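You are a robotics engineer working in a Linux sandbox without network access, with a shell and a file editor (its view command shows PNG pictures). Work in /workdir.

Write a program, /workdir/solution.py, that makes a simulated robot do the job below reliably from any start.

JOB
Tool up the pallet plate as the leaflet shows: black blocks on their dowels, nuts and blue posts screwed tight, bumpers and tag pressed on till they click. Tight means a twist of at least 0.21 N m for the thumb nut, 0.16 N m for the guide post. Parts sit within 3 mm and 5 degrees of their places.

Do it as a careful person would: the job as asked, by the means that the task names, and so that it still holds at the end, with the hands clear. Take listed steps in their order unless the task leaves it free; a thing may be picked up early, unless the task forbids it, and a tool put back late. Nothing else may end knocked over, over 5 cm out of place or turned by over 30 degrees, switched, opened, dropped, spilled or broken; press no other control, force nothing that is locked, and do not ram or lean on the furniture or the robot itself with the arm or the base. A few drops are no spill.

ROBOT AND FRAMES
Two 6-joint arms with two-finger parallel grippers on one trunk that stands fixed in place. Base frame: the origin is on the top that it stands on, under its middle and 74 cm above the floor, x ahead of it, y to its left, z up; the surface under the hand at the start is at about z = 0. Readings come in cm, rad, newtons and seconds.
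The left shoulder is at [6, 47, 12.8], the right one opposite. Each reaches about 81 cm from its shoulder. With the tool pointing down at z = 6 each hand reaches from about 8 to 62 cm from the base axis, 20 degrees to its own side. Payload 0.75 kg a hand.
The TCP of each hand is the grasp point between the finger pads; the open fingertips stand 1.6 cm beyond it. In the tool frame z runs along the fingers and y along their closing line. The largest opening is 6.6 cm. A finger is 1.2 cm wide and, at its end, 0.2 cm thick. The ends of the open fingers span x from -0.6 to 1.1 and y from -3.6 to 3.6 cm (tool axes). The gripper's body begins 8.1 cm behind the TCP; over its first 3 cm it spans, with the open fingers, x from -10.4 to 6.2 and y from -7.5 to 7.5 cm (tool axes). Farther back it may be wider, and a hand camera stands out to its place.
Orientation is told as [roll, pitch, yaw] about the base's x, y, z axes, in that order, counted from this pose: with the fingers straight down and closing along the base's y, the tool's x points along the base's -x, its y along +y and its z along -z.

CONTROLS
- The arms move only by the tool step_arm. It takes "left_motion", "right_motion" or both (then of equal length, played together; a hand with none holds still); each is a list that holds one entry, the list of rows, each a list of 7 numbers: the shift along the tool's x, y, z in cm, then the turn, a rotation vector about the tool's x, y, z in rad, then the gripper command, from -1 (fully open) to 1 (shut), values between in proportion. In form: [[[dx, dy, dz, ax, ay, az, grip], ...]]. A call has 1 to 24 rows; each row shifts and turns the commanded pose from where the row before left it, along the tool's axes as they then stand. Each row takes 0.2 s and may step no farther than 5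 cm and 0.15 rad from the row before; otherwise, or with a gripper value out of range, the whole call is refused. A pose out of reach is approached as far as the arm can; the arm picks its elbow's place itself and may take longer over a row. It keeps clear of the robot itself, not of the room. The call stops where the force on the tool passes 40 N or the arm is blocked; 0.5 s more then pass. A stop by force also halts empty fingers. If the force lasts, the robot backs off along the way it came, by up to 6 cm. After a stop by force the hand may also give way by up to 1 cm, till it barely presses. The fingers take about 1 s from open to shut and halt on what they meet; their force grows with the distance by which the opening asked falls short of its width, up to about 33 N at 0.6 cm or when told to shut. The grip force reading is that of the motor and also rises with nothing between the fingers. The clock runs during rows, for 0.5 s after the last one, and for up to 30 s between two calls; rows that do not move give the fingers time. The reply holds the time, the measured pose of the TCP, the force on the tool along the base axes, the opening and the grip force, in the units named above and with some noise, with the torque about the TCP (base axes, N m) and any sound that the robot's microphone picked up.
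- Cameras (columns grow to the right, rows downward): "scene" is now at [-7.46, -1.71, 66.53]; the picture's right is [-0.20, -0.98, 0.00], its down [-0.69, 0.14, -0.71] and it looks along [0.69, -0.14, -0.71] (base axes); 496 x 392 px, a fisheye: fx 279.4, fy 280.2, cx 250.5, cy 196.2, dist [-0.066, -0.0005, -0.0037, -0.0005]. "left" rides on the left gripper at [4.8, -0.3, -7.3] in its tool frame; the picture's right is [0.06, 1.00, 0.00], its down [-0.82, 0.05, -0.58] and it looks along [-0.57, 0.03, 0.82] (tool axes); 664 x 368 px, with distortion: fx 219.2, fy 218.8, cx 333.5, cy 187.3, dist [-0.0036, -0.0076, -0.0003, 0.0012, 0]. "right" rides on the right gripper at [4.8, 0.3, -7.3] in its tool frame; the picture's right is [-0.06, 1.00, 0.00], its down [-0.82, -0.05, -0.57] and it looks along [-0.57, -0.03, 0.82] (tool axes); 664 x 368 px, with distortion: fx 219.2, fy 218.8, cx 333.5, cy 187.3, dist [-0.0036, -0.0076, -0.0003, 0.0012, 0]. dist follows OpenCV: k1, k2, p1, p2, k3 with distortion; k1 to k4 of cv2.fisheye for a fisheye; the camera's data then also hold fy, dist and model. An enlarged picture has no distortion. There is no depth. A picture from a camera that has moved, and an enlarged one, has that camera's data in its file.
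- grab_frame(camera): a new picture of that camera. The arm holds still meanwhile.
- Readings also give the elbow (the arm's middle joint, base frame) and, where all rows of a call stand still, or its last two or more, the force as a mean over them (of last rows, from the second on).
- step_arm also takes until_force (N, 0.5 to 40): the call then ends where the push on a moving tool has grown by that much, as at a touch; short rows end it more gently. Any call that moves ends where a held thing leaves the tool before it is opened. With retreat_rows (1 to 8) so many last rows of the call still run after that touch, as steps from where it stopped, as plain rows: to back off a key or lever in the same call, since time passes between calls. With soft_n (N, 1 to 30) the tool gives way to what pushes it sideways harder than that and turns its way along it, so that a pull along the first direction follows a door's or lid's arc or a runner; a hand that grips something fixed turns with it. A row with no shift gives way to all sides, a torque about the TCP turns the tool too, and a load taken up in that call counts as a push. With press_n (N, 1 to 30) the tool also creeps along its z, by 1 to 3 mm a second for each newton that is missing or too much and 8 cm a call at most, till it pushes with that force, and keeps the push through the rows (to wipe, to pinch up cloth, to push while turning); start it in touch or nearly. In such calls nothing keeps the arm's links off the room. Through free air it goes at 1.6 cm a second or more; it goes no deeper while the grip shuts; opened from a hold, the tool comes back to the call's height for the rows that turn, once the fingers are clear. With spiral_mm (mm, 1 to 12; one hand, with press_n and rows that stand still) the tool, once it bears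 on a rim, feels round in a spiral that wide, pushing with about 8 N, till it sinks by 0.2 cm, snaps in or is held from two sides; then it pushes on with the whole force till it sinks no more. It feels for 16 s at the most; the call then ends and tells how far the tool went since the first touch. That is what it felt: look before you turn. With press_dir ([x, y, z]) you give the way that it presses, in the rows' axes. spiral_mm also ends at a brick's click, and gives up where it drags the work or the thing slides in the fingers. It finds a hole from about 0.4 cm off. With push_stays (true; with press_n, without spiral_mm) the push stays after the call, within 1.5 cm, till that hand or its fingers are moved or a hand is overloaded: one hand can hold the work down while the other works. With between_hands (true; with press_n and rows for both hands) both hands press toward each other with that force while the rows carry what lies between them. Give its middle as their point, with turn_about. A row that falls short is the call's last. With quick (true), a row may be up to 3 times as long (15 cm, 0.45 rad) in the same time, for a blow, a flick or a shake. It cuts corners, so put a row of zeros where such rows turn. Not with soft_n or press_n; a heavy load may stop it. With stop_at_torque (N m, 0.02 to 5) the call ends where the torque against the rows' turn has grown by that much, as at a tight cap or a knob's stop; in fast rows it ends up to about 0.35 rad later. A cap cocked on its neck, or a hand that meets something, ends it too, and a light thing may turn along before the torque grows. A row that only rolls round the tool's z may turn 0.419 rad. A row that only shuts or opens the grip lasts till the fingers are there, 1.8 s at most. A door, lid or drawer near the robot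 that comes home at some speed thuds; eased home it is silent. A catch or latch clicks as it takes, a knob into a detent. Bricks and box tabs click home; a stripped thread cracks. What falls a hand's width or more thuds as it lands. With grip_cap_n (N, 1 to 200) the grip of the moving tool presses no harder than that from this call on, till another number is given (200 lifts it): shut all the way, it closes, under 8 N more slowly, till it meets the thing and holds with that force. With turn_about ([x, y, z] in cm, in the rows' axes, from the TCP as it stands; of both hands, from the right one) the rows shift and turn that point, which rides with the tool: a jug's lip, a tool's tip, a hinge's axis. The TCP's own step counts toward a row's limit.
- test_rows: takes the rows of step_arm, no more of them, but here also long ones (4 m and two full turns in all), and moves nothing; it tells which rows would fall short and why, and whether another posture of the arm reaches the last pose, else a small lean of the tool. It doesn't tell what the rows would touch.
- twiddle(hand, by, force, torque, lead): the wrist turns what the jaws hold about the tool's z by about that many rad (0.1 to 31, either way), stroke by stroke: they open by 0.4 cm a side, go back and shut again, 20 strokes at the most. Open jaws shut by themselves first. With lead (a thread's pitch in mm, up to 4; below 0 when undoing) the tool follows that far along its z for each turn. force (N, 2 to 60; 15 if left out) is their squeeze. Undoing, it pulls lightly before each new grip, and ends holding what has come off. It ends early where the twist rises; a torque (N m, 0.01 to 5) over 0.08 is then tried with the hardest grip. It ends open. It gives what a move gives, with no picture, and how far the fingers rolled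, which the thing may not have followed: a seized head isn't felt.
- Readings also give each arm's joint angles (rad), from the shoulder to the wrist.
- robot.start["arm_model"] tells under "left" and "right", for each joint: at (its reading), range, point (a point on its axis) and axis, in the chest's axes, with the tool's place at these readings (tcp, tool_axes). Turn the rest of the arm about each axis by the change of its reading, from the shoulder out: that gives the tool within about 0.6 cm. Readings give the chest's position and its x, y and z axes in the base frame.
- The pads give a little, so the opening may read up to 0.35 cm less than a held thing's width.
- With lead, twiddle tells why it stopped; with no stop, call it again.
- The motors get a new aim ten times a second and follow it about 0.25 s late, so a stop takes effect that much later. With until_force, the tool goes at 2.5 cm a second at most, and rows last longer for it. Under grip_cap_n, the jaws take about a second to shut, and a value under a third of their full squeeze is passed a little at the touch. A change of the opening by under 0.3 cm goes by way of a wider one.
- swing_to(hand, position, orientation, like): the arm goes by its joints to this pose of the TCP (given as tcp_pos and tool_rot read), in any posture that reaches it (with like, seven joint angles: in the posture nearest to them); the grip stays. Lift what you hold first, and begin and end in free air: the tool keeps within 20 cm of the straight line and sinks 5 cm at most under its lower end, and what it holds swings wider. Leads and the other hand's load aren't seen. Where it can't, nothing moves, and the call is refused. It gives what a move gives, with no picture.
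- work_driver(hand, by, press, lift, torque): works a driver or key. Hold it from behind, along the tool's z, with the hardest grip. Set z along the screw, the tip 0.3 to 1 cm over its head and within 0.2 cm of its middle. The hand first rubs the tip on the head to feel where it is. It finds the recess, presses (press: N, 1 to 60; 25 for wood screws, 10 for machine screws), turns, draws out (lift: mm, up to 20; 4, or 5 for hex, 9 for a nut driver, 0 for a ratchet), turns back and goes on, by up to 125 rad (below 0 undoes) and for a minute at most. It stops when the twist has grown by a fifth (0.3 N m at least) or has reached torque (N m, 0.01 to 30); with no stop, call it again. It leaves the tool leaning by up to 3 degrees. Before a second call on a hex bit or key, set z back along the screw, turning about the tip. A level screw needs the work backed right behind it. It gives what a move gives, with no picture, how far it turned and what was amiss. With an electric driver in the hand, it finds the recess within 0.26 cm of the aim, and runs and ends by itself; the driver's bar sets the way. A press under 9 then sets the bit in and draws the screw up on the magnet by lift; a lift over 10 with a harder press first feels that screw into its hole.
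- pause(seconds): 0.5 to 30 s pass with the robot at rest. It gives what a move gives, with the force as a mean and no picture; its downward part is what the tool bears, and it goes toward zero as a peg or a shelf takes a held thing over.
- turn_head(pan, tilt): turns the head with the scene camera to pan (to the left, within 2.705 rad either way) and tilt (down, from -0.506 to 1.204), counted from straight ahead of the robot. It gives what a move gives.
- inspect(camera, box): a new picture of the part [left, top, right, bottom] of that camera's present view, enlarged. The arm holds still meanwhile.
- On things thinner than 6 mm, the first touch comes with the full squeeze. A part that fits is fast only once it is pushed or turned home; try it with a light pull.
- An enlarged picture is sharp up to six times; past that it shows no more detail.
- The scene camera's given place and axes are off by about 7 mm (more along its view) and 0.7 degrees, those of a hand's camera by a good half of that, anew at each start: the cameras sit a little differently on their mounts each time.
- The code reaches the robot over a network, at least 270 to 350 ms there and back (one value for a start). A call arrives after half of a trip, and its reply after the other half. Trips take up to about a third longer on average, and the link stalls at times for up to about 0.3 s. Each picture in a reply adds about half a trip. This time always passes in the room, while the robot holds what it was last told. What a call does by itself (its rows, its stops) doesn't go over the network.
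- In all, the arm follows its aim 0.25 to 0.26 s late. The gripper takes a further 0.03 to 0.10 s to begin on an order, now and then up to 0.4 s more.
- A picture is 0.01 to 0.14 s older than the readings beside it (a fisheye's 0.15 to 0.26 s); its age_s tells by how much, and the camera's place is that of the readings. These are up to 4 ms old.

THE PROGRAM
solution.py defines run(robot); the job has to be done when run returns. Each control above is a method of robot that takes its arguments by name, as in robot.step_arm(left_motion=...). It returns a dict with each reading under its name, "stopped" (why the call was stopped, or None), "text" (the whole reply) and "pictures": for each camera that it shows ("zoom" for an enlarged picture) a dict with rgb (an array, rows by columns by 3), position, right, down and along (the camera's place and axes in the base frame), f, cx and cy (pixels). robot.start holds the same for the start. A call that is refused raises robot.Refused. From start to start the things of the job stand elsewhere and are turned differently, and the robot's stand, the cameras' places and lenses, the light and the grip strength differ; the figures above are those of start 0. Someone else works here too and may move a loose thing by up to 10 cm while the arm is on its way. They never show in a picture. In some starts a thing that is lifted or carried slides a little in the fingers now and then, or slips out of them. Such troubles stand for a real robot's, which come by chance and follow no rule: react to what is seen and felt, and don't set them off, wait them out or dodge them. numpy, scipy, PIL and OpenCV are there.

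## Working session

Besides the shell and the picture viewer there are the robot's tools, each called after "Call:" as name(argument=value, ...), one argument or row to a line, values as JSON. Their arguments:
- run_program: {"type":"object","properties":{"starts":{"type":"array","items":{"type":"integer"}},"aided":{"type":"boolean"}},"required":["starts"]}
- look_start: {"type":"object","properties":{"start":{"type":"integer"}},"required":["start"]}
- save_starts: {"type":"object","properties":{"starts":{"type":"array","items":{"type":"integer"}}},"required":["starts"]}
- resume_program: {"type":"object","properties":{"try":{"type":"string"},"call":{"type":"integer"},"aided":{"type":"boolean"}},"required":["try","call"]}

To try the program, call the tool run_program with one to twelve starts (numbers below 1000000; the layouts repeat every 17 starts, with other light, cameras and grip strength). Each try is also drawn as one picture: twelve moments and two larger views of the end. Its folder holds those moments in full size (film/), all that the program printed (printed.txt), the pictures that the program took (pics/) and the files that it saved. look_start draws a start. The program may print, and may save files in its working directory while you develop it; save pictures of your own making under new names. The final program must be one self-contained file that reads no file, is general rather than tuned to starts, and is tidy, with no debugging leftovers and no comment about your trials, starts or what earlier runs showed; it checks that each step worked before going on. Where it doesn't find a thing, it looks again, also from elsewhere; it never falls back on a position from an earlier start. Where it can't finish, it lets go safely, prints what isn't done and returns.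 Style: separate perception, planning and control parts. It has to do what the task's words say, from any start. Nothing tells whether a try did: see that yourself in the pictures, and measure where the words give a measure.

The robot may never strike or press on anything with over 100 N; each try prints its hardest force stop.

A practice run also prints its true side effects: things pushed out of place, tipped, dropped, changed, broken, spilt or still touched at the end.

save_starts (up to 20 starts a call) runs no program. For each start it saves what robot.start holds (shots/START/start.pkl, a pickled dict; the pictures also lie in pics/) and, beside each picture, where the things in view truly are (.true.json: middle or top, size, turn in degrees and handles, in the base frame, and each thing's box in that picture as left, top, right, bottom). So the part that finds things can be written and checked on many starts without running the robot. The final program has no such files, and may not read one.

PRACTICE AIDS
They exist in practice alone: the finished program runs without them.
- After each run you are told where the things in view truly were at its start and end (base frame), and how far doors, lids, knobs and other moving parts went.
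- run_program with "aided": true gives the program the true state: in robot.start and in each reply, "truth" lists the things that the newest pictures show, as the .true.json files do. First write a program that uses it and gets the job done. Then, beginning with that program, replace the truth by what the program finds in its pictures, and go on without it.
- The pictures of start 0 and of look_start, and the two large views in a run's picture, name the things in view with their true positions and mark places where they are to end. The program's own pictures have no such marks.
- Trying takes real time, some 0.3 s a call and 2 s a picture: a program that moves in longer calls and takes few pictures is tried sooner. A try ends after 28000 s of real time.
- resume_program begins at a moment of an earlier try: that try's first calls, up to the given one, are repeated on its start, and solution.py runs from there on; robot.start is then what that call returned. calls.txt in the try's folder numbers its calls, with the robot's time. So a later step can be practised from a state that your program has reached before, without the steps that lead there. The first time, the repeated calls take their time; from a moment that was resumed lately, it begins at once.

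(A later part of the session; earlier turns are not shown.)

```bash
cd /workdir; cat dev/src/90_job.py; cat dev/src/55_plan.py
```

```text
# ======================================================================================
# The job
# ======================================================================================

@dataclass
class Plan:
    worth: float
    grip: np.ndarray = None
    hand: Hand = None
    part: Thing = None
    method: callable = None


class Job:
    TRIES = 10
    TILES = [(42, 42), (42, 14), (42, -14), (42, -42), (14, -33), (14, 0), (14, 33)]

    def __init__(self, robot):
        self.robot = robot  # dbg
        self.world, self.head = World(), Head(robot)
        self.hands = [Hand(Arm(robot, name), self.world) for name in ("left", "right")]
        self.vain_searches = 0

    def use(self, hand):
        """Gets the other hand out of the way."""
        for other in self.hands:
            if other is not hand:
                other.park()
        return hand

    def hand_near(self, place):
        return self.use(min(self.hands, key=lambda hand: np.linalg.norm(hand.arm.chain.shoulder - place)))

    def prepare(self):
        """Finds the plate, the leaflet and the parts, and calibrates both arms."""
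        world = self.world
        for hand in self.hands:
            hand.arm.swing(hand.arm.joints_for(hand.home))
        world.furnish(self.locate_plate(), [hand.arm.chain.shoulder for hand in self.hands])
        self.locate_leaflet()
        for place in self.TILES:
            self.scan(place, 56)
        for hand in self.hands:
            calibrate(hand.arm, world.plate)
            hand.arm.swing(hand.arm.joints_for(hand.home))
        refit(*(hand.arm.calibration for hand in self.hands))
        for hand in self.hands: print(hand.arm.calibration.values)  # dbg
        self.seek()

    def locate_plate(self):
        for x, y in ((28, 0), (30, 8), (30, -8), (22, 0), (36, 0)):
            view, guess = self.head.look((x, y, 0), 68), upright(x, y, PLATE_TOP)
            fit = find_plate(view, guess, np.array([4, 4, 1.5, 0.01, 0.01, 0.15]), guess, 75)
            print('plate', fit and (round(fit.score, 2), fit.count, twist_of(fit.pose)))  # dbg
            if fit and fit.score > 0.4:
                return upright(*view.on_level(view.project(fit.pose[:3, 3]), PLATE_TOP), yaw_of(fit.pose))
        raise Setback("the plate is not to be seen")

    def locate_leaflet(self):
        plate = self.world.plate
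        fits = (find_leaflet(self.head.look(apply(plate, (24, y, 8)), 76), plate) for y in (0, 10, -10))
        fit = next((fit for fit in fits if fit.score > 0.4), None)
        if fit is None:
            raise Setback("the leaflet is not to be seen")
        stand = fit.pose @ inverse(SHEET)
        self.world.fixtures += [Thing("leaflet", fit.pose), Thing("leaflet stand", upright(*stand[:2, 3], 0, yaw_of(stand)))]

    def scan(self, place, span):
        view = self.head.look((*place[:2], 0), span)
        keep('tile', view)  # dbg
        self.world.note(find_parts(view, self.world))

    def seek(self):
        """Looks for the parts that are missing, beginning where one was lost: with the head, with the
        hands where the head cannot see, with the head more closely, and with the hands everywhere."""
        world, eye = self.world, self.head.lens.eye
        print('   seek', world.missing(), [(p.kind, p.place.round()) for p in world.parts if world.shortfall(p.kind) < 0], self.robot.t)  # dbg
        last_seen = world.last_seen()[:1]
        origin = (last_seen or [world.fixture("post holder").place])[0]
        spots, tiles = (world.spots(step, origin) for step in (3, 16))
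        spots = spots[~hidden(eye, spots + (0, 0, 2.5), placed(world.fixtures), -0.1)]
        self.seek_by_head(last_seen, 40)
        self.seek_by_hand(spots[np.linalg.norm(spots - origin, axis=1) < 12 * len(last_seen)])
        self.seek_by_head(self.TILES * len(last_seen), 56)
        self.seek_by_hand(spots[hidden(eye, spots + (0, 0, 1), placed(world.parts), 0.5)], 4)
        self.seek_by_head(tiles, 32)
        self.seek_by_hand(spots)
        if world.missing():
            self.vain_searches += 1
            world.widen_search()
        print('   sought', world.missing(), self.robot.t)  # dbg

    def seek_by_head(self, places, span):
        for place in places:
            if self.world.missing():
                self.use(None)
                self.scan(place, span)

    def seek_by_hand(self, spots, most_looks=99):
        world = self.world
        for _ in range(most_looks):
            if not len(spots) or not world.missing():
                break
            spot, spots = spots[0], spots[1:]
            try:
                hand = self.hand_near(spot)
                view = hand.look_round(spot, hand.planner().bearing(spot), 18)
            except Setback:
                spots = spots[np.linalg.norm(spots - spot, axis=1) > 5]
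                continue
            shown = view.sees(view.project(spots), 30) & ~hidden(view.eye, spots + (0, 0, 1), placed(world.parts), 1)
            spots = spots[~shown | (np.linalg.norm(spots - spot, axis=1) > 14)]

    def choose(self, parts, method):
        """The best hand, part and grip by one of the planner's methods."""
        plans = [Plan(*options[0], hand, part, method) for hand in self.hands for part in parts
                 if (options := method(hand.planner(part), part.pose))]
        return max(plans, key=lambda plan: plan.worth, default=Plan(-np.inf))

    def pick_up(self, plan):
        """Looks at the part from close by, plans the grip anew and takes it."""
        hand, part = self.use(plan.hand), plan.part
        hand.locate(part, plan.grip)
        for worth, grip in plan.method(hand.planner(part), part.pose):
            if worth > min(plan.worth, Planner.AMPLE) - 0.8 and hand.can_take(part, grip):
                print('   plan', hand.arm.hand, part.kind, part.place.round(1), round(plan.worth, 2), round(worth, 2), twist_of(grip @ TOOL_DOWN).round(2), 'barred', len(part.barred_grips))  # dbg
                hand.take(part, grip)
                return hand
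        raise Setback("it is harder to get at than it seemed")

    def examine_all(self):
        """Settles how each part stands that may have fallen, or strikes it off."""
        for part in [part for part in self.world.parts if part.doubtful]:
            with suppress(Setback):
                self.hand_near(part.place).examine(part)
            if part.doubtful:
                self.world.lose(part)

    def find(self, kind):
        """The loose parts of a kind to go for: one that has fallen or stands on the plate, or else all."""
        world = self.world
        self.examine_all()
        for _ in range(6):
            if world.shortfall(kind) > 0 and self.vain_searches < 3:
                self.seek()
                self.examine_all()
        parts = world.loose(kind)
        if not parts:
            raise Setback("it is not to be found")
        return [part for part in parts if part.has_fallen or world.level(part.place) >= PLATE_TOP][:1] or parts

    def fetch(self, kind, seat):
        """Returns a hand that holds a part of this kind and can bring it to the seat. If need be, the
        part is first stood up or moved to a better spot, or a neighbour is taken out of the way."""
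        for moves in range(8):
            parts = self.find(kind)
            if np.ptp(parts[0].shape.hull[:, :2], axis=0).min() > OPEN:
                raise Setback("it lies so that the fingers cannot span it")
            onward = self.choose(parts, partial(Planner.onward_grips, seat=seat))
            relay = self.choose(parts, Planner.any_grips) if onward.worth < 0.3 else onward
            print('   fetch', kind, [(p.stance, p.place.round(1)) for p in parts], round(onward.worth, 2), round(relay.worth, 2))  # dbg
            if max(relay.worth, onward.worth) < -1.6:
                self.clear_way(parts[0])
            elif relay.worth > onward.worth + 1 + 0.3 * moves:
                print('   relay')  # dbg
                self.set_aside(self.pick_up(relay), seat)
            elif onward.part.stance == UPRIGHT:
                return self.pick_up(onward)
            else:
                hand = self.pick_up(onward)
                hand.turn_up()
                self.set_aside(hand, seat)
        raise Setback("no hand can bring it to its seat")

    def clear_way(self, part):
        """Moves the loose neighbour that hinders most."""
        def hindrance(other):
            return min(other.shape.height, 10) + other.shape.radius + 5 - part.apart(other)

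        print('   clear way')  # dbg
        for other in sorted(self.world.parts, key=hindrance, reverse=True):
            if other is not part and not other.mounted and hindrance(other) > 0:
                plan = self.choose([other], Planner.any_grips)
                if plan.worth > -1:
                    return self.set_aside(self.pick_up(plan), self.world.next_seat(other.kind))
        part.failed_grips.clear()
        raise Setback("no hand can take it")

    def set_aside(self, hand, seat):
        """Has a hand stand its part on a free spot, if it can on one from which it is easily mounted."""
        planner, takers = hand.planner(), [taker.planner(hand.part) for taker in self.hands]
        takers = [taker for taker in takers if taker.posture(taker.facing(seat)) is not None]
        options, tried = [], []
        for spot in planner.free_spots((16, 0)):
            if any(unlikeness(spot, other) < 1 for other in tried) or planner.posture(planner.facing(raised(spot, 6))) is None:
                continue
            tried.append(spot)
            if seating := planner.seating(inverse(hand.grasp), spot, min(hand.part.handling.period, np.pi)):
                worths = [worth for taker in takers for worth, _ in taker.onward_grips(seating[1], seat)]
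                options.append((min(seating[0], max(worths, default=-9)), seating[1]))
                if options[-1][0] > Planner.AMPLE or len(options) > 20:
                    break
        if not options:
            hand.let_go()
            raise Setback("there is no free spot for it")
        hand.put_down(best_of(options)[1])

    def recover(self):
        """Leaves both hands empty."""
        for hand in self.hands:
            if hand.part and self.world.is_on_thread(hand.part):
                hand.release()
            elif hand.part and hand.has_lost_hold():
                hand.withdraw()
            elif hand.part:
                hand.rise(2 + hand.part.handling.entry)
                self.set_aside(hand, self.world.next_seat(hand.part.kind))

    def persist(self, task, tries):
        """Tries a task till it works out, whatever goes wrong in it."""
        for _ in range(tries):
            try:
                self.recover()
                task()
                return True
            except Exception as trouble:
                print(f"A setback: {trouble}.")
                if not isinstance(trouble, Setback): print(traceback.format_exc())  # dbg
                dump(self)  # dbg
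        return False

    def work(self):
        """Takes the leaflet's steps in their order, as far as they work out."""
        if not self.persist(self.prepare, 2):
            return
        for kind, place in STEPS:
            seat = self.world.plate @ place
            print('==', kind, seat[:3, 3], 't', self.robot.t)  # dbg
            dump(self)  # dbg
            if not self.persist(lambda: self.fetch(kind, seat).mount(seat), self.TRIES):
                return

    def finish(self):
        """Stands down whatever is still held, and takes the hands clear."""
        for hand in self.hands:
            if hand.part and not self.persist(self.recover, 2):
                with suppress(Setback):
                    hand.let_go()
        if self.world.plate is not None:
            self.persist(lambda: self.use(None), 3)


def run(robot):
    job = Job(robot)
    job.work()
    job.finish()
    undone = job.world.undone()
    print("Not done: " + ", ".join(kind for kind, _ in undone) + "." if undone else "The plate is tooled up.")


# ======================================================================================
# Planning: grips and ways that keep clear of everything
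# ======================================================================================

# Boxes in the tool's frame, as (x, y, z) from and to. A finger's y counts from its pad.
FINGER_BOXES = np.array([[(-0.4, 0, 0.6), (1.1, 0.6, 1.6)], [(-0.7, 0, -0.5), (1.3, 1.05, 0.6)],
                         [(-1.2, 0, -2.0), (1.7, 1.7, -0.5)], [(-1.7, 0, -3.5), (2.1, 2.4, -2.0)],
                         [(-2.5, 0, -8.1), (2.9, 2.7, -3.5)]])
BODY_BOXES = np.array([[(-3.6, -7.5, -14), (3.6, 7.5, -8.1)], [(-10.4, -3.2, -16), (0, 3.2, -8.1)],
                       [(3, -1.5, -14), (6.3, 1.5, -7.2)], [(3.3, -1.5, -7.2), (5.7, 1.5, -5.9)],
                       [(-4.5, -4.5, -28), (4.5, 4.5, -8.1)]])
BODY_BOUND = np.array([[(-10.4, -7.5, -16), (6.3, 7.5, -8.1)]])
PAD_MIDDLE = np.array([0.37, 0, 1.0])


def grip_for(opening):
    return float(np.clip(1 - 2 * opening / OPEN, -1, 1))


def gripper_boxes(opening):
    left = FINGER_BOXES + (0, opening / 2, 0)
    return np.concatenate([left, np.sort(left * (1, -1, 1), axis=1), BODY_BOXES])


def corners_of(boxes):
    return np.vstack([boxes[:, pick, range(3)] for pick in itertools.product((0, 1), repeat=3)])


def finger_corners(opening):
    return corners_of(gripper_boxes(opening)[:-len(BODY_BOXES)])


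def gap(points, pose, boxes):
    """How near the points come to boxes that have this pose; below zero where they enter one."""
    local = apply(inverse(pose), points)
    local = local[np.all((local > boxes[:, 0].min(axis=0) - 4) & (local < boxes[:, 1].max(axis=0) + 4), axis=1)]
    outside = np.maximum(boxes[:, 0] - local[:, None], local[:, None] - boxes[:, 1])
    distances = np.linalg.norm(np.maximum(outside, 0), axis=2) + np.minimum(outside.max(axis=2), 0)
    return distances.min(initial=4.0)


def grip_of(handling, hold, yaw, lean=0.0, along=0.0):
    """The tool's pose in the frame of a part that it holds: turned, leaning about its closing line,
    and moved along the part's side."""
    about_pads = pose_of((along - handling.aside, 0, 0.8)) @ pose_of(turn=(0, lean, 0)) @ pose_of((0, 0, -0.8))
    return upright(0, 0, hold + 0.25 * abs(lean), yaw) @ TOOL_DOWN @ about_pads


def unlikeness(tool, other):
    return np.linalg.norm(twist_of(inverse(tool) @ other) * (0.3, 0.3, 0.3, 1, 1, 1))


def breadth(shape, grip):
    """A part's width between the fingers."""
    return np.ptp(shape.hull @ grip[:3, 1])


def opening_for(shape, grip):
    """The opening of the fingers as they come down round a part."""
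    return min(breadth(shape, grip) + 1.3 + 0.05 * shape.height, OPEN)


def bench_gap(tool):
    """How far the gripper's body keeps from the bench."""
    return apply(tool, corners_of(BODY_BOXES))[:, 2].min() + 0.4


def leaning(tool, pivot, out, lean):
    """The tool's pose, tipped about a point so that its fingers point more along a level direction."""
< truncated lines 332-396 >
... @ self.outward(tool[:3, 3])) * across

    def lifted(self, tool, height):
        return raised(shifted(tool, min(height, 2.5) * self.slant(tool)), height)

    def backed_off(self, tool, height):
        """A pose on the way down to a grip: along the fingers, but for the last 2 cm."""
        return self.lifted(tool, min(height, 2)) @ pose_of((0, 0, max(height - 2, 0) / tool[2, 2]))

    def room(self, tool, opening, approach):
        """The gripper's least clearance at a pose and on its way there, which `approach` gives for
        each height; a little more where the whole outline of its body is clear too."""
        near = self.everything[np.linalg.norm(self.everything[:, :2] - tool[:2, 3], axis=1) < 26]
        boxes, least = gripper_boxes(opening), min(bench_gap(tool), 2.0)
        for height in (0, 2, 4, 6):
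            least = min(least, gap(near, approach(tool, height), boxes))
            if least < -0.5:
                break
        return least + 0.15 * np.clip(gap(near, tool, BODY_BOUND), -2, 1) * (least > 0.5)

    def free_height(self, tool, opening, load=None):
        """How far a tool has to be raised to pass safely with its load, a shape and its pose."""
        near = self.obstacles[np.linalg.norm(self.obstacles[:, :2] - tool[:2, 3], axis=1) < 26]
        boxes = gripper_boxes(opening)
        for height in range(30):
            pose = raised(tool, height)
            clear = (apply(pose, corners_of(boxes))[:, 2].min() > 1.5 and gap(near, pose, boxes) > self.MARGIN
                     and self.foot_gap(pose) > 1)
            if clear and load is not None:
                shape, grasp = load
                bounds = np.array([[shape.hull.min(axis=0), shape.hull.max(axis=0)]])
                clear = (gap(near, pose @ grasp, bounds) > self.MARGIN - 0.5
                         and apply(pose @ grasp, shape.hull)[:, 2].min() > 1.5)
            if clear:
                break
        return height

    def lifted_way(self, postures, opening, load):
        """Tool poses from posture to posture, lifted over what lies between."""
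        poses = []
        for start, goal in zip(postures, postures[1:]):
            first, last = (self.calibration.tool(joints)[:3, 3] for joints in (start, goal))
            count = int(max(np.linalg.norm((last - first)[:2]) / 1.8, np.abs(goal - start).max() / 0.12)) + 2
            for joints, level in zip(np.linspace(start, goal, count), np.linspace(first[2], last[2], count)):
                pose = self.calibration.tool(joints)
                poses.append(raised(pose, level - pose[2, 3]))
        levels = np.array([pose[2, 3] + self.free_height(pose, opening, load) for pose in poses])
        apart = np.abs(np.arange(len(poses)) - np.arange(len(poses))[:, None])
        levels = np.max(levels - 1.2 * np.maximum(apart - 1, 0), axis=1)
        poses = [raised(pose, level - pose[2, 3]) for pose, level in zip(poses, levels)]
        return [pose if (near := self.within_reach(pose)) is None else near for pose in poses]

    def way(self, start, goal, opening, load=None):
        """The way between two postures. Where the direct one grazes a wall or has to climb high,
        the wrist rolls first, or last, or out in the open."""
        ends, boxes = [self.calibration.tool(joints) for joints in (start, goal)], gripper_boxes(opening)
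        wanted = min(self.MARGIN, *(gap(self.walls, end, boxes) for end in ends)) - 0.3
        out_in_the_open = self.posture(self.facing(upright(24, self.chain.shoulder[1] / 2, 14)))
        routes = []
        for stops in ([], [(goal, start)], [(start, goal)], [(out_in_the_open, start), (out_in_the_open, goal)]):
            postures = [start, *(np.append(arm[:5], wrist[5]) for arm, wrist in stops), goal]
            poses = self.lifted_way(postures, opening, load)
            lack = max(wanted - min(gap(self.walls, pose, boxes) for pose in poses), 0)
            climb = max(max(pose[2, 3] for pose in poses) - max(20, *(end[2, 3] for end in ends)), 0)
            routes.append((-30 * lack - climb - 0.1 * len(poses), poses))
            if lack + climb < 1e-3:
                break
        return best_of(routes)[1] + ends[1:]

    def lookout(self, place, yaw, height):
        """A pose, turned about as wanted, from which the hand's camera looks down on a place."""
        options = []
        choices = itertools.product(wrap(turns(0, 12)), np.linspace(-0.75, 0.75, 11), (0, -5, 5))
        for cost, turn, lean, side in sorted((abs(t) + 3 * abs(l) + 0.3 * abs(s), t, l, s) for t, l, s in choices):
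            if options and -cost < best_of(options)[0]:
                break
            tool = tool_at(*place[:2], height, yaw + turn) @ pose_of((2.5, side, 0))
            tool = leaning(tool, place, self.outward(place), lean)
            climb = self.free_height(tool, OPEN)
            tool = raised(tool, climb)
            room = min(gap(self.walls, tool, gripper_boxes(OPEN)), self.MARGIN)
            if climb < 12 and room > 0 and self.posture(tool) is not None:
                options.append((2 * (room - self.MARGIN) - cost - 0.15 * climb, tool))
        if not options:
            raise Setback("there is no place to look from")
        return best_of(options)[1]

    def rated(self, pose, grips):
        """Of some grips, each with how awkward it is, those that can be had on the part at this pose:
        each with its worth, the best first."""
        part, shape, options = self.part, self.part.shape, []
        ground = apply(pose, shape.hull)[:, 2].min()
        for awkwardness, grip in grips:
            tool, opening = pose @ grip, opening_for(shape, grip)
            foot_gap = self.foot_gap(tool)
            barred = any(unlikeness(tool, other) < 0.13 for other in part.barred_grips)
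            too_deep = apply(tool, finger_corners(opening))[:, 2].min() < ground - 0.25
            if barred or too_deep or foot_gap < -0.8 or breadth(shape, grip) > OPEN - 1.2:
                continue
            room = min(self.room(tool, opening, self.backed_off), 0.6 * foot_gap + 0.3)
            posture = self.posture(tool) if room > self.TIGHTEST else None
            if posture is None or self.posture(self.backed_off(tool, 3.5)) is None:
                continue
            failures = sum(unlikeness(tool, other) < 0.9 for other in part.failed_grips)
            strain = 0.1 * abs(posture[5]) + 1.5 * max(1.3 - posture[2], 0)
            options.append((room + min(room - 0.4, 0) - awkwardness - strain - failures, grip))
        return ranked(options)

    def grips(self, pose, awkward=False):
        """The grips from above. An awkward one may lean, be off the middle or span the part's length."""
        shape, handling, grips = self.part.shape, self.part.handling, []
        yaws, leans, shares = turns(min(handling.period, np.pi)), [0], [0]
        if awkward:
            yaws, leans = turns(min(handling.period, np.pi / 2)), np.linspace(-0.75, 0.75, 11)
            shares = [0, -1, 1] if handling.period else [0]
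        for (rank, hold), yaw, lean, share in itertools.product(enumerate(handling.holds), yaws, leans, shares):
            along = share * min(np.max(shape.hull @ (np.cos(yaw), np.sin(yaw), 0)) / 2, 2.5)
            grips.append((0.6 * rank + 1.2 * abs(lean) + 0.4 * abs(share), grip_of(handling, hold, yaw, lean, along)))
        return self.rated(pose, grips)

    def righting_grips(self, pose):
        """The grips on a fallen part that lean about halfway toward its top, so that they can set
        it down a quarter turn nearer to upright."""
        part, shape, grips = self.part, self.part.shape, []
        pads = (max(0.95 - shape.hull[:, 0].max(), 0), 0, max(shape.height / 2, 0.95))
        for turn, lean, side in itertools.product(turns(part.handling.period), np.linspace(0.5, 1, 11), (0, np.pi)):
            grip = upright(0, 0, 0, turn) @ pose_of(pads, (0, lean, 0)) @ tool_at(0, 0, 0, side) @ pose_of(-PAD_MIDDLE)
            room = min(bench_gap(inverse(part.righted(grip)[1]) @ grip), gap(shape.cloud, grip, BODY_BOXES))
            if room > 0.5:
                grips.append((max(1.2 - room, 0) + abs(lean - np.pi / 4), grip))
        return self.rated(pose, grips)

    def any_grips(self, pose):
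        """The grips for just moving the part, each with its worth, the best first."""
        if self.within_reach(self.facing(pose)) is None:
            return []
        options = self.grips(pose)
        return options if options and options[0][0] > self.AMPLE else self.grips(pose, awkward=True)

    def seating(self, grip, seat, period, screwed=False):
        """The best of the part's poses that a seat allows when it is so held, with its worth; or None."""
        handling, options = self.part.handling, []
        sights = apply(self.world.plate, [piece.middle for piece in PLATE.solids + PLATE.marks])
        for turn in turns(period):
            pose = seat @ upright(0, 0, 0, turn)
            tool = pose @ grip
            posture = self.posture(raised(tool, handling.entry + 2.3))
            room = self.room(tool, breadth(self.part.shape, grip) + 1, raised) if posture is not None or screwed else 0
            if screwed and room < 0.2:
                return None
            if posture is not None and room > self.TIGHTEST and self.posture(tool) is not None:
                roll = posture[5] * self.chain.handedness[5]
                strain = 0.1 * abs(roll) + 0.5 * max(roll - 0.5, 0) * screwed
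                options.append((room - strain + 1.5 * outlook(tool, sights), pose))
        return best_of(options)

    def mounting(self, grip, seat):
        handling = self.part.handling
        return self.seating(grip, seat, handling.period, handling.fastening == "screw")

    def direct_grips(self, pose, seat):
        """The grips on the part at this pose with which it can be mounted too, each with its worth, the best first."""
        if self.posture(self.facing(seat)) is None or self.within_reach(self.facing(pose)) is None:
            return []
        handling, mountings, options = self.part.handling, {}, []
        for awkward in (False,) if handling.fastening == "screw" else (False, True):
            options = []
            for worth, grip in self.grips(pose, awkward):
                key = tuple(np.round(grip[:3].ravel() if handling.period else grip[2], 1))
                if key not in mountings:
                    mountings[key] = self.mounting(grip, seat)
                if mountings[key]:
                    options.append((worth, mountings[key][0], grip))
            if any(worth > self.AMPLE for worth, _, _ in options):
                break
        easiest = max((ease for _, ease, _ in options), default=0)
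        return ranked((worth + 0.6 * (ease - easiest), grip) for worth, ease, grip in options)

    def onward_grips(self, pose, seat):
        """The grips that bring the part a step further: to its seat, or nearer to upright."""
        return self.direct_grips(pose, seat) if self.part.stance == UPRIGHT else self.righting_grips(pose)

    def stands(self, seat, grasp, opening, sights):
        """Poses beside a seat, the best first, from which the camera sees these points past the held part."""
        shape, mount = self.part.shape, self.calibration.mount[:3, 3]
        over = raised(seat, self.part.handling.entry + 2.2) @ inverse(grasp)
        level_axes, options = upright(0, 0, 0, yaw_of(over @ TOOL_DOWN))[:3, :3], []
        for step in itertools.product((-2, 0, 2, 3.5, 5), (0, -4, 4, -6, 6), [0]):
            stand = shifted(over, level_axes @ step)
            climb = self.free_height(stand, opening, (shape, grasp))
            if (stand := self.within_reach(raised(stand, climb))) is not None:
                x, _, z = (apply(inverse(stand), sights) - mount).T
                screens = self.world.others(self.part, 99) + [(shape, stand @ grasp)]
                shown = (x > -0.38 * z) & (x < 0.02 * z) & ~hidden(apply(stand, mount), sights + (0, 0, 0.5), screens, 0.3)
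                options.append((10 * shown.mean() - 0.3 * np.linalg.norm(step) - 0.5 * climb, stand))
        return [stand for _, stand in ranked(options)] or [over]

    def facing(self, pose):
        """A tool just over a pose, with its wrist in the middle of its range."""
        return tool_at(*pose[:2, 3], pose[2, 3] + 3, self.bearing(pose[:3, 3]))

    def free_spots(self, near):
        """Poses where the part may be set down: roomy ones near a place first. Only a part whose
        turn has come may stand on the plate."""
        shape, spots = self.part.shape, []
        due = self.world.undone()[0][0] == self.part.kind
        ample = 5 + 0.6 * shape.height
        for spot in self.world.spots(2, near):
            points = self.everything[np.linalg.norm(self.everything[:, :2] - spot[:2], axis=1) < shape.radius + ample]
            for yaw in turns(0, 12)[:6] if self.part.handling.period else [0]:
                outline = apply(inverse(self.world.plate) @ upright(*spot[:2], 0, yaw), shape.hull)[:, :2]
                pose = upright(*spot[:2], PLATE_TOP * (due and np.all(np.abs(outline) < (9.5, 18.5))), yaw)
                above = apply(inverse(pose), points[points[:, 2] > pose[2, 3] + 0.3])
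                clearance = shape.distance(above * (1, 1, 0) + shape.middle).min(initial=ample)
                if clearance > 2.2:
                    spots.append((3 * clearance - np.linalg.norm(spot[:2] - near), pose))
        return [pose for _, pose in ranked(spots)]


def paced(poses, pace):
    """Poses along a way, one to a row: at most `pace` cm apart, and gentler at both ends."""
    steps = [twist_of(inverse(first) @ second) for first, second in zip(poses, poses[1:])]
    marks = np.cumsum([0] + [max(np.linalg.norm(step[:3]) / pace, np.linalg.norm(step[3:]) / 0.125, 1e-6)
                             for step in steps])
    rows = int(marks[-1] + 0.9) + 2
    speeds = np.minimum(np.minimum(np.arange(rows) + 1, rows - np.arange(rows)) / 3, 1)
    reached = np.interp(np.cumsum(speeds) / speeds.sum() * marks[-1], marks, np.arange(len(marks)))
    legs = np.minimum(reached.astype(int), len(steps) - 1)
    return [poses[leg] @ from_twist(steps[leg] * (where - leg)) for leg, where in zip(legs, reached)]


class Search:
    """Where a peg or hole may lie, counted from where it was seen, after the places tried in vain."""

    STEP = 0.025
    GRID = np.moveaxis(np.mgrid[-18:19, -18:19], 0, -1) * STEP
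    CATCH = 0.095

    def __init__(self):
        squares = np.sum(self.GRID ** 2, axis=2)
        self.odds = np.exp(-0.5 * squares / 0.06 ** 2) + 0.05 * np.exp(-0.5 * squares / 0.15 ** 2)

    def missed(self, place):
        self.odds *= 1 - 0.85 * np.exp(-(np.linalg.norm(self.GRID - place, axis=2) / self.CATCH) ** 4)

    def best(self):
        return self.GRID.reshape(-1, 2)[cv2.GaussianBlur(self.odds, (0, 0), 0.06 / self.STEP).argmax()]
```

```bash
cd /workdir; sed -n 68,140p dev/src/55_plan.py; cat dev/src/40_find.py
```

```text
def leaning(tool, pivot, out, lean):
    """The tool's pose, tipped about a point so that its fingers point more along a level direction."""
    return pose_of(pivot, (out[1] * lean, -out[0] * lean, 0)) @ shifted(tool, -pivot)


def outlook(tool, points):
    """About what share of these points the hand's camera sees past the fingers, the near ones counting most."""
    x, y, _ = apply(inverse(tool), points).T
    weights = 1 / (1 + (x * x + y * y) / 100)
    return weights @ ((x < 6.5) & (x > 0.5 - 0.35 * np.abs(y)) & (np.abs(y) < 16)) / weights.sum()


class Planner:
    """Plans for one arm among the things of the world, but for the part that it handles."""

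    MARGIN = 2.0
    TIGHTEST, AMPLE = -0.2, 0.9
    ELBOW_ROOM = 8.0

    def __init__(self, calibration, world, part=None):
        self.calibration, self.chain, self.world, self.part = calibration, calibration.chain, world, part
        things = [thing for thing in world.parts + world.fixtures if thing is not part]
        self.walls = cloud_of(thing for thing in things if thing.kind in WALLS)
        self.obstacles = cloud_of(thing for thing in things if thing.kind not in WALLS)
        self.everything = np.vstack([self.walls, self.obstacles])

    def outward(self, place):
        return unit(place[:2] - self.chain.shoulder[:2])

    def bearing(self, place):
        x, y = self.outward(place)
        return np.arctan2(y, x)

    def posture(self, tool):
        """The joint angles that reach a pose well inside their ranges, with elbow and wrist bent and
        the elbow off the fence; or None."""
        chain, bearing = self.chain, self.bearing(tool[:3, 3])
        roll = wrap(yaw_of(tool @ TOOL_DOWN) - bearing)
        joints = self.calibration.joints(tool, np.array([bearing, 0.3, 1.5, 0, 1.3, -roll]) * chain.handedness)
        if joints is None or np.any(joints < chain.range[:, 0] + 0.1) or np.any(joints > chain.range[:, 1] - 0.1):
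            return None
        elbow = apply(inverse(self.world.fixture("fence").pose) @ self.calibration.foot, chain.frames(joints)[1][2])
        return joints if min(joints[2], joints[4]) > chain.STRAIGHTEST and elbow[1] < -self.ELBOW_ROOM else None

    def within_reach(self, tool):
        """The pose, with the hand leaning as far as it takes to reach it; or None."""
        place = tool[:3, 3]
        way = np.sign(np.linalg.norm(place[:2] - self.chain.shoulder[:2]) - 35)
        for lean in np.arange(0, 0.8, 0.04):
            pose = leaning(tool, place, self.outward(place), way * lean)
            if self.posture(pose) is not None:
                return pose
        return None

    def foot_gap(self, tool):
        """How far the fingers keep from the space about the arm's foot, which widens upward. The
        robot keeps them out of it as if they were open."""
        x, y, z = apply(inverse(self.calibration.foot) @ tool, finger_corners(OPEN)).T
        radii = np.hypot(x - self.chain.shoulder[0], y - self.chain.shoulder[1])
        return np.maximum(radii - 10.2 - 0.3 * np.clip(z, 0, 3), z - 8).min()

    def slant(self, tool):
        """How far a tool goes sideways for each cm that it rises from a grip: near the arm's foot
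        outward, across its closing line."""
        across = unit(cross(tool[:3, 1], UP))
        near = np.linalg.norm(tool[:2, 3] - self.chain.shoulder[:2]) < 14.5
        return 0.45 * near * (across[:2] @ self.outward(tool[:3, 3])) * across

    def lifted(self, tool, height):
        return raised(shifted(tool, min(height, 2.5) * self.slant(tool)), height)



# ======================================================================================
# Perception: the plate, the fingers and the parts
# ======================================================================================

def merit(fit):
    return fit.score * fit.count ** 0.25


def all_round(fit):
    """How well the five worst of an outline's eight sides lie on edges; a line in the picture serves only two."""
    edges = fit.edges[0]
    if fit.count < 15:
        return 0.0
    outward = edges.normals * np.sign(np.sum(edges.normals * (edges.pixels - edges.pixels.mean(axis=0)), axis=1))[:, None]
    sides, agreement = np.round(np.arctan2(*outward.T) * 4 / np.pi) % 8, edges.match(fit.pose, 0.8)[2]
    return np.mean(sorted(agreement[sides == side].mean() for side in set(sides))[:5])


def find_plate(view, pose, spread, pivot, reach):
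    fits = [fit_shape([view], PLATE, guess, spread, pivot, reach=4)
            for guess in match_pattern(view, PLATE, pose, spread, pivot, reach)]
    return max(fits, key=merit, default=None)


def find_fingers(view, opening):
    """Where the hand's camera truly sits in the tool's frame, by the fingertips that it sees."""
    fingers = Fingers(opening)
    pixels, normals, _ = trace(view, fingers, np.eye(4))
    shifts, _ = summits(slide(view, pixels, normals, int(view.focal * 0.13)), 6, apart=11)
    guesses = [pose_of(view.pose[:3, :3] @ np.r_[shift * 10 / view.focal, depth])
               for shift in shifts for depth in (-0.4, 0.4)]
    spread = np.r_[[0.5] * 3, [1e-3] * 3]
    fit = max((fit_shape([view], fingers, guess, spread, reach=view.focal / 40) for guess in guesses),
              key=lambda fit: fit.score)
    return view.eye - fit.pose[:3, 3], fit.score


def candidates(view, shape, poses, reach, count):
    """The poses, slid level by up to `reach` cm from the given ones, that lie best on the edges,
    each with its score."""
    found = []
    for pose in poses:
        middle = apply(pose, (0, 0, 0.7 * shape.height))
        pixels, normals, _ = trace(view, shape, pose)
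        scores = slide(view, pixels, normals, int(reach * view.focal / np.linalg.norm(middle - view.eye)) + 1)
        for shift, score in zip(*summits(scores, 2)):
            found.append((score, shifted(pose, view.on_level(view.project(middle) + shift, middle[2]) - middle)))
    return ranked(found)[:count]


def fit_standing(view, part, pose, others, reach):
    """A part on a level; one that has fallen may also lean on something."""
    turn = 0.08 if part.handling.period else 1e-4
    fit = fit_shape([view], part.shape, pose, np.r_[0.5, 0.5, 0.15, 0.004, 0.004, turn], others=others, reach=reach)
    if part.doubtful:
        pivot = pose @ pose_of(part.shape.middle)
        leaning = fit_shape([view], part.shape, pose, np.r_[0.5, 0.5, 0.6, 0.1, 0.1, turn], pivot, others, 1.5 * reach)
        if leaning.score > fit.score + 0.1:
            return leaning
    return fit


def find_standing(view, part, others, radius):
    """A part within `radius` cm of where it is believed to be."""
    period = part.handling.period
    steps = np.arange(-(radius // 1.5), radius // 1.5 + 1) * 1.5
    poses = [shifted(part.pose, (x, y, 0)) @ upright(0, 0, 0, turn) for x in steps for y in steps
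             for turn in ([-0.08, 0, 0.08] if period else [0])]
    fits = [fit_standing(view, part, pose, others, view.focal / 60)
            for _, pose in candidates(view, part.shape, poses, 1.0, 4)]
    for fit in fits:
        if overlaps(part.shape, fit.pose, others):
            fit.score = 0.0
    best = max(fits, key=lambda fit: merit(fit) * (1 - 0.05 * np.linalg.norm(fit.pose[:3, 3] - part.place)))
    if part.kind in BARS:
        both_ways = (fit_standing(view, part, pose, others, 3) for pose in (best.pose, best.pose @ HALF_TURN))
        best = max(both_ways, key=lambda fit: fit.score)
    return best


def guess_stances(view, world, part):
    """The ways in which a part may have fallen about where it is believed to be, flat or leaning on
    something, each as a part of its own."""
    guesses, level = [replace(part), replace(part, pose=part.pose @ HALF_TURN)], world.level(part.place)
    for form, leans in itertools.product(fallen_forms(part.kind), ([0], [-0.45, 0.45])):
        yaws = turns(0, 36) if form.handling.period else turns(0, 12)[:6 if leans[0] else 1]
        poses = [upright(0, 0, 0, yaw) @ pose_of(turn=(0, lean, 0)) for yaw in yaws for lean in leans]
        poses = [shifted(pose, (*part.place[:2], level - apply(pose, form.shape.hull)[:, 2].min())) for pose in poses]
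        guesses += [replace(form, pose=pose) for _, pose in candidates(view, form.shape, poses, 2.0, 5)]
    return [guess for guess in guesses if not overlaps(guess.shape, guess.pose, world.others(part))]


def weigh_stances(view, guesses, others):
    """Fits each guess to a view. Returns how much of each outline lies on edges against how much does
    not, and how well it does all round."""
    fits = [fit_standing(view, guess, guess.pose, others, view.focal / 60) for guess in guesses]
    for guess, fit in zip(guesses, fits):
        guess.pose = levelled(fit.pose)
    return np.array([((fit.score - 0.3) * fit.count, all_round(fit)) for fit in fits])


def find_held(view, shape, pose, tool):
    """A part between the fingers: it may have slid along the pads, or turned about their closing line."""
    pivot = tool @ pose_of((0.3, 0, 0.8))
    spread = np.r_[0.3, 0.04, 0.3, 0.008, 0.06, 0.008]
    best = fit_shape([view], shape, pose, spread, pivot, reach=view.focal / 50)
    if best.score < 0.45:
        slips = [pose_of((x, 0, z), (0, turn, 0)) for x, z, turn in
                 itertools.product((-0.3, 0.3), (-0.3, 0.3, 0.8), (-0.3, -0.1, 0.1, 0.3))]
        rival = max((fit_shape([view], shape, pivot @ slip @ inverse(pivot) @ pose, spread, pivot, reach=view.focal / 50)
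                     for slip in slips), key=merit)
        if merit(rival) > 1.15 * merit(best):
            return rival
    return best


def find_seat(wide, close, world, seat, targets, pose, held):
    """A seat as the hand's camera sees it: by the plate with all that is on it, and then by the
    seat's own pegs or holes, which are one shape with its pose."""
    guesses = [pose] + [guess for _, guess in candidates(close, targets, [pose], 0.6, 2)]
    fit = max((fit_shape([wide, close], world.assembly(), guess @ inverse(pose) @ world.plate,
                         np.r_[0.2, 0.2, 0.12, [0.005] * 3], pose_of(seat[:3, 3]), [held], wide.focal / 50)
               for guess in guesses), key=merit)
    show('plate', wide, fit, world.assembly(), world.plate, seat, [held])  # dbg
    screens = [held] + [(shape, place) for shape, place in world.others() if place is not pose]
    seat, pose = (fit.pose @ inverse(world.plate) @ it for it in (seat, pose))
    fit = fit_shape([close], targets, pose, np.r_[0.15, 0.15, 0.02, 1e-4, 1e-4, 0.003], seat, screens, close.focal / 70)
    show('target', close, fit, targets, pose, seat, screens)  # dbg
    if fit.score > 0.4:
        seat = fit.pose @ inverse(pose) @ seat
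    return upright(*seat[:3, 3], yaw_of(seat))
```

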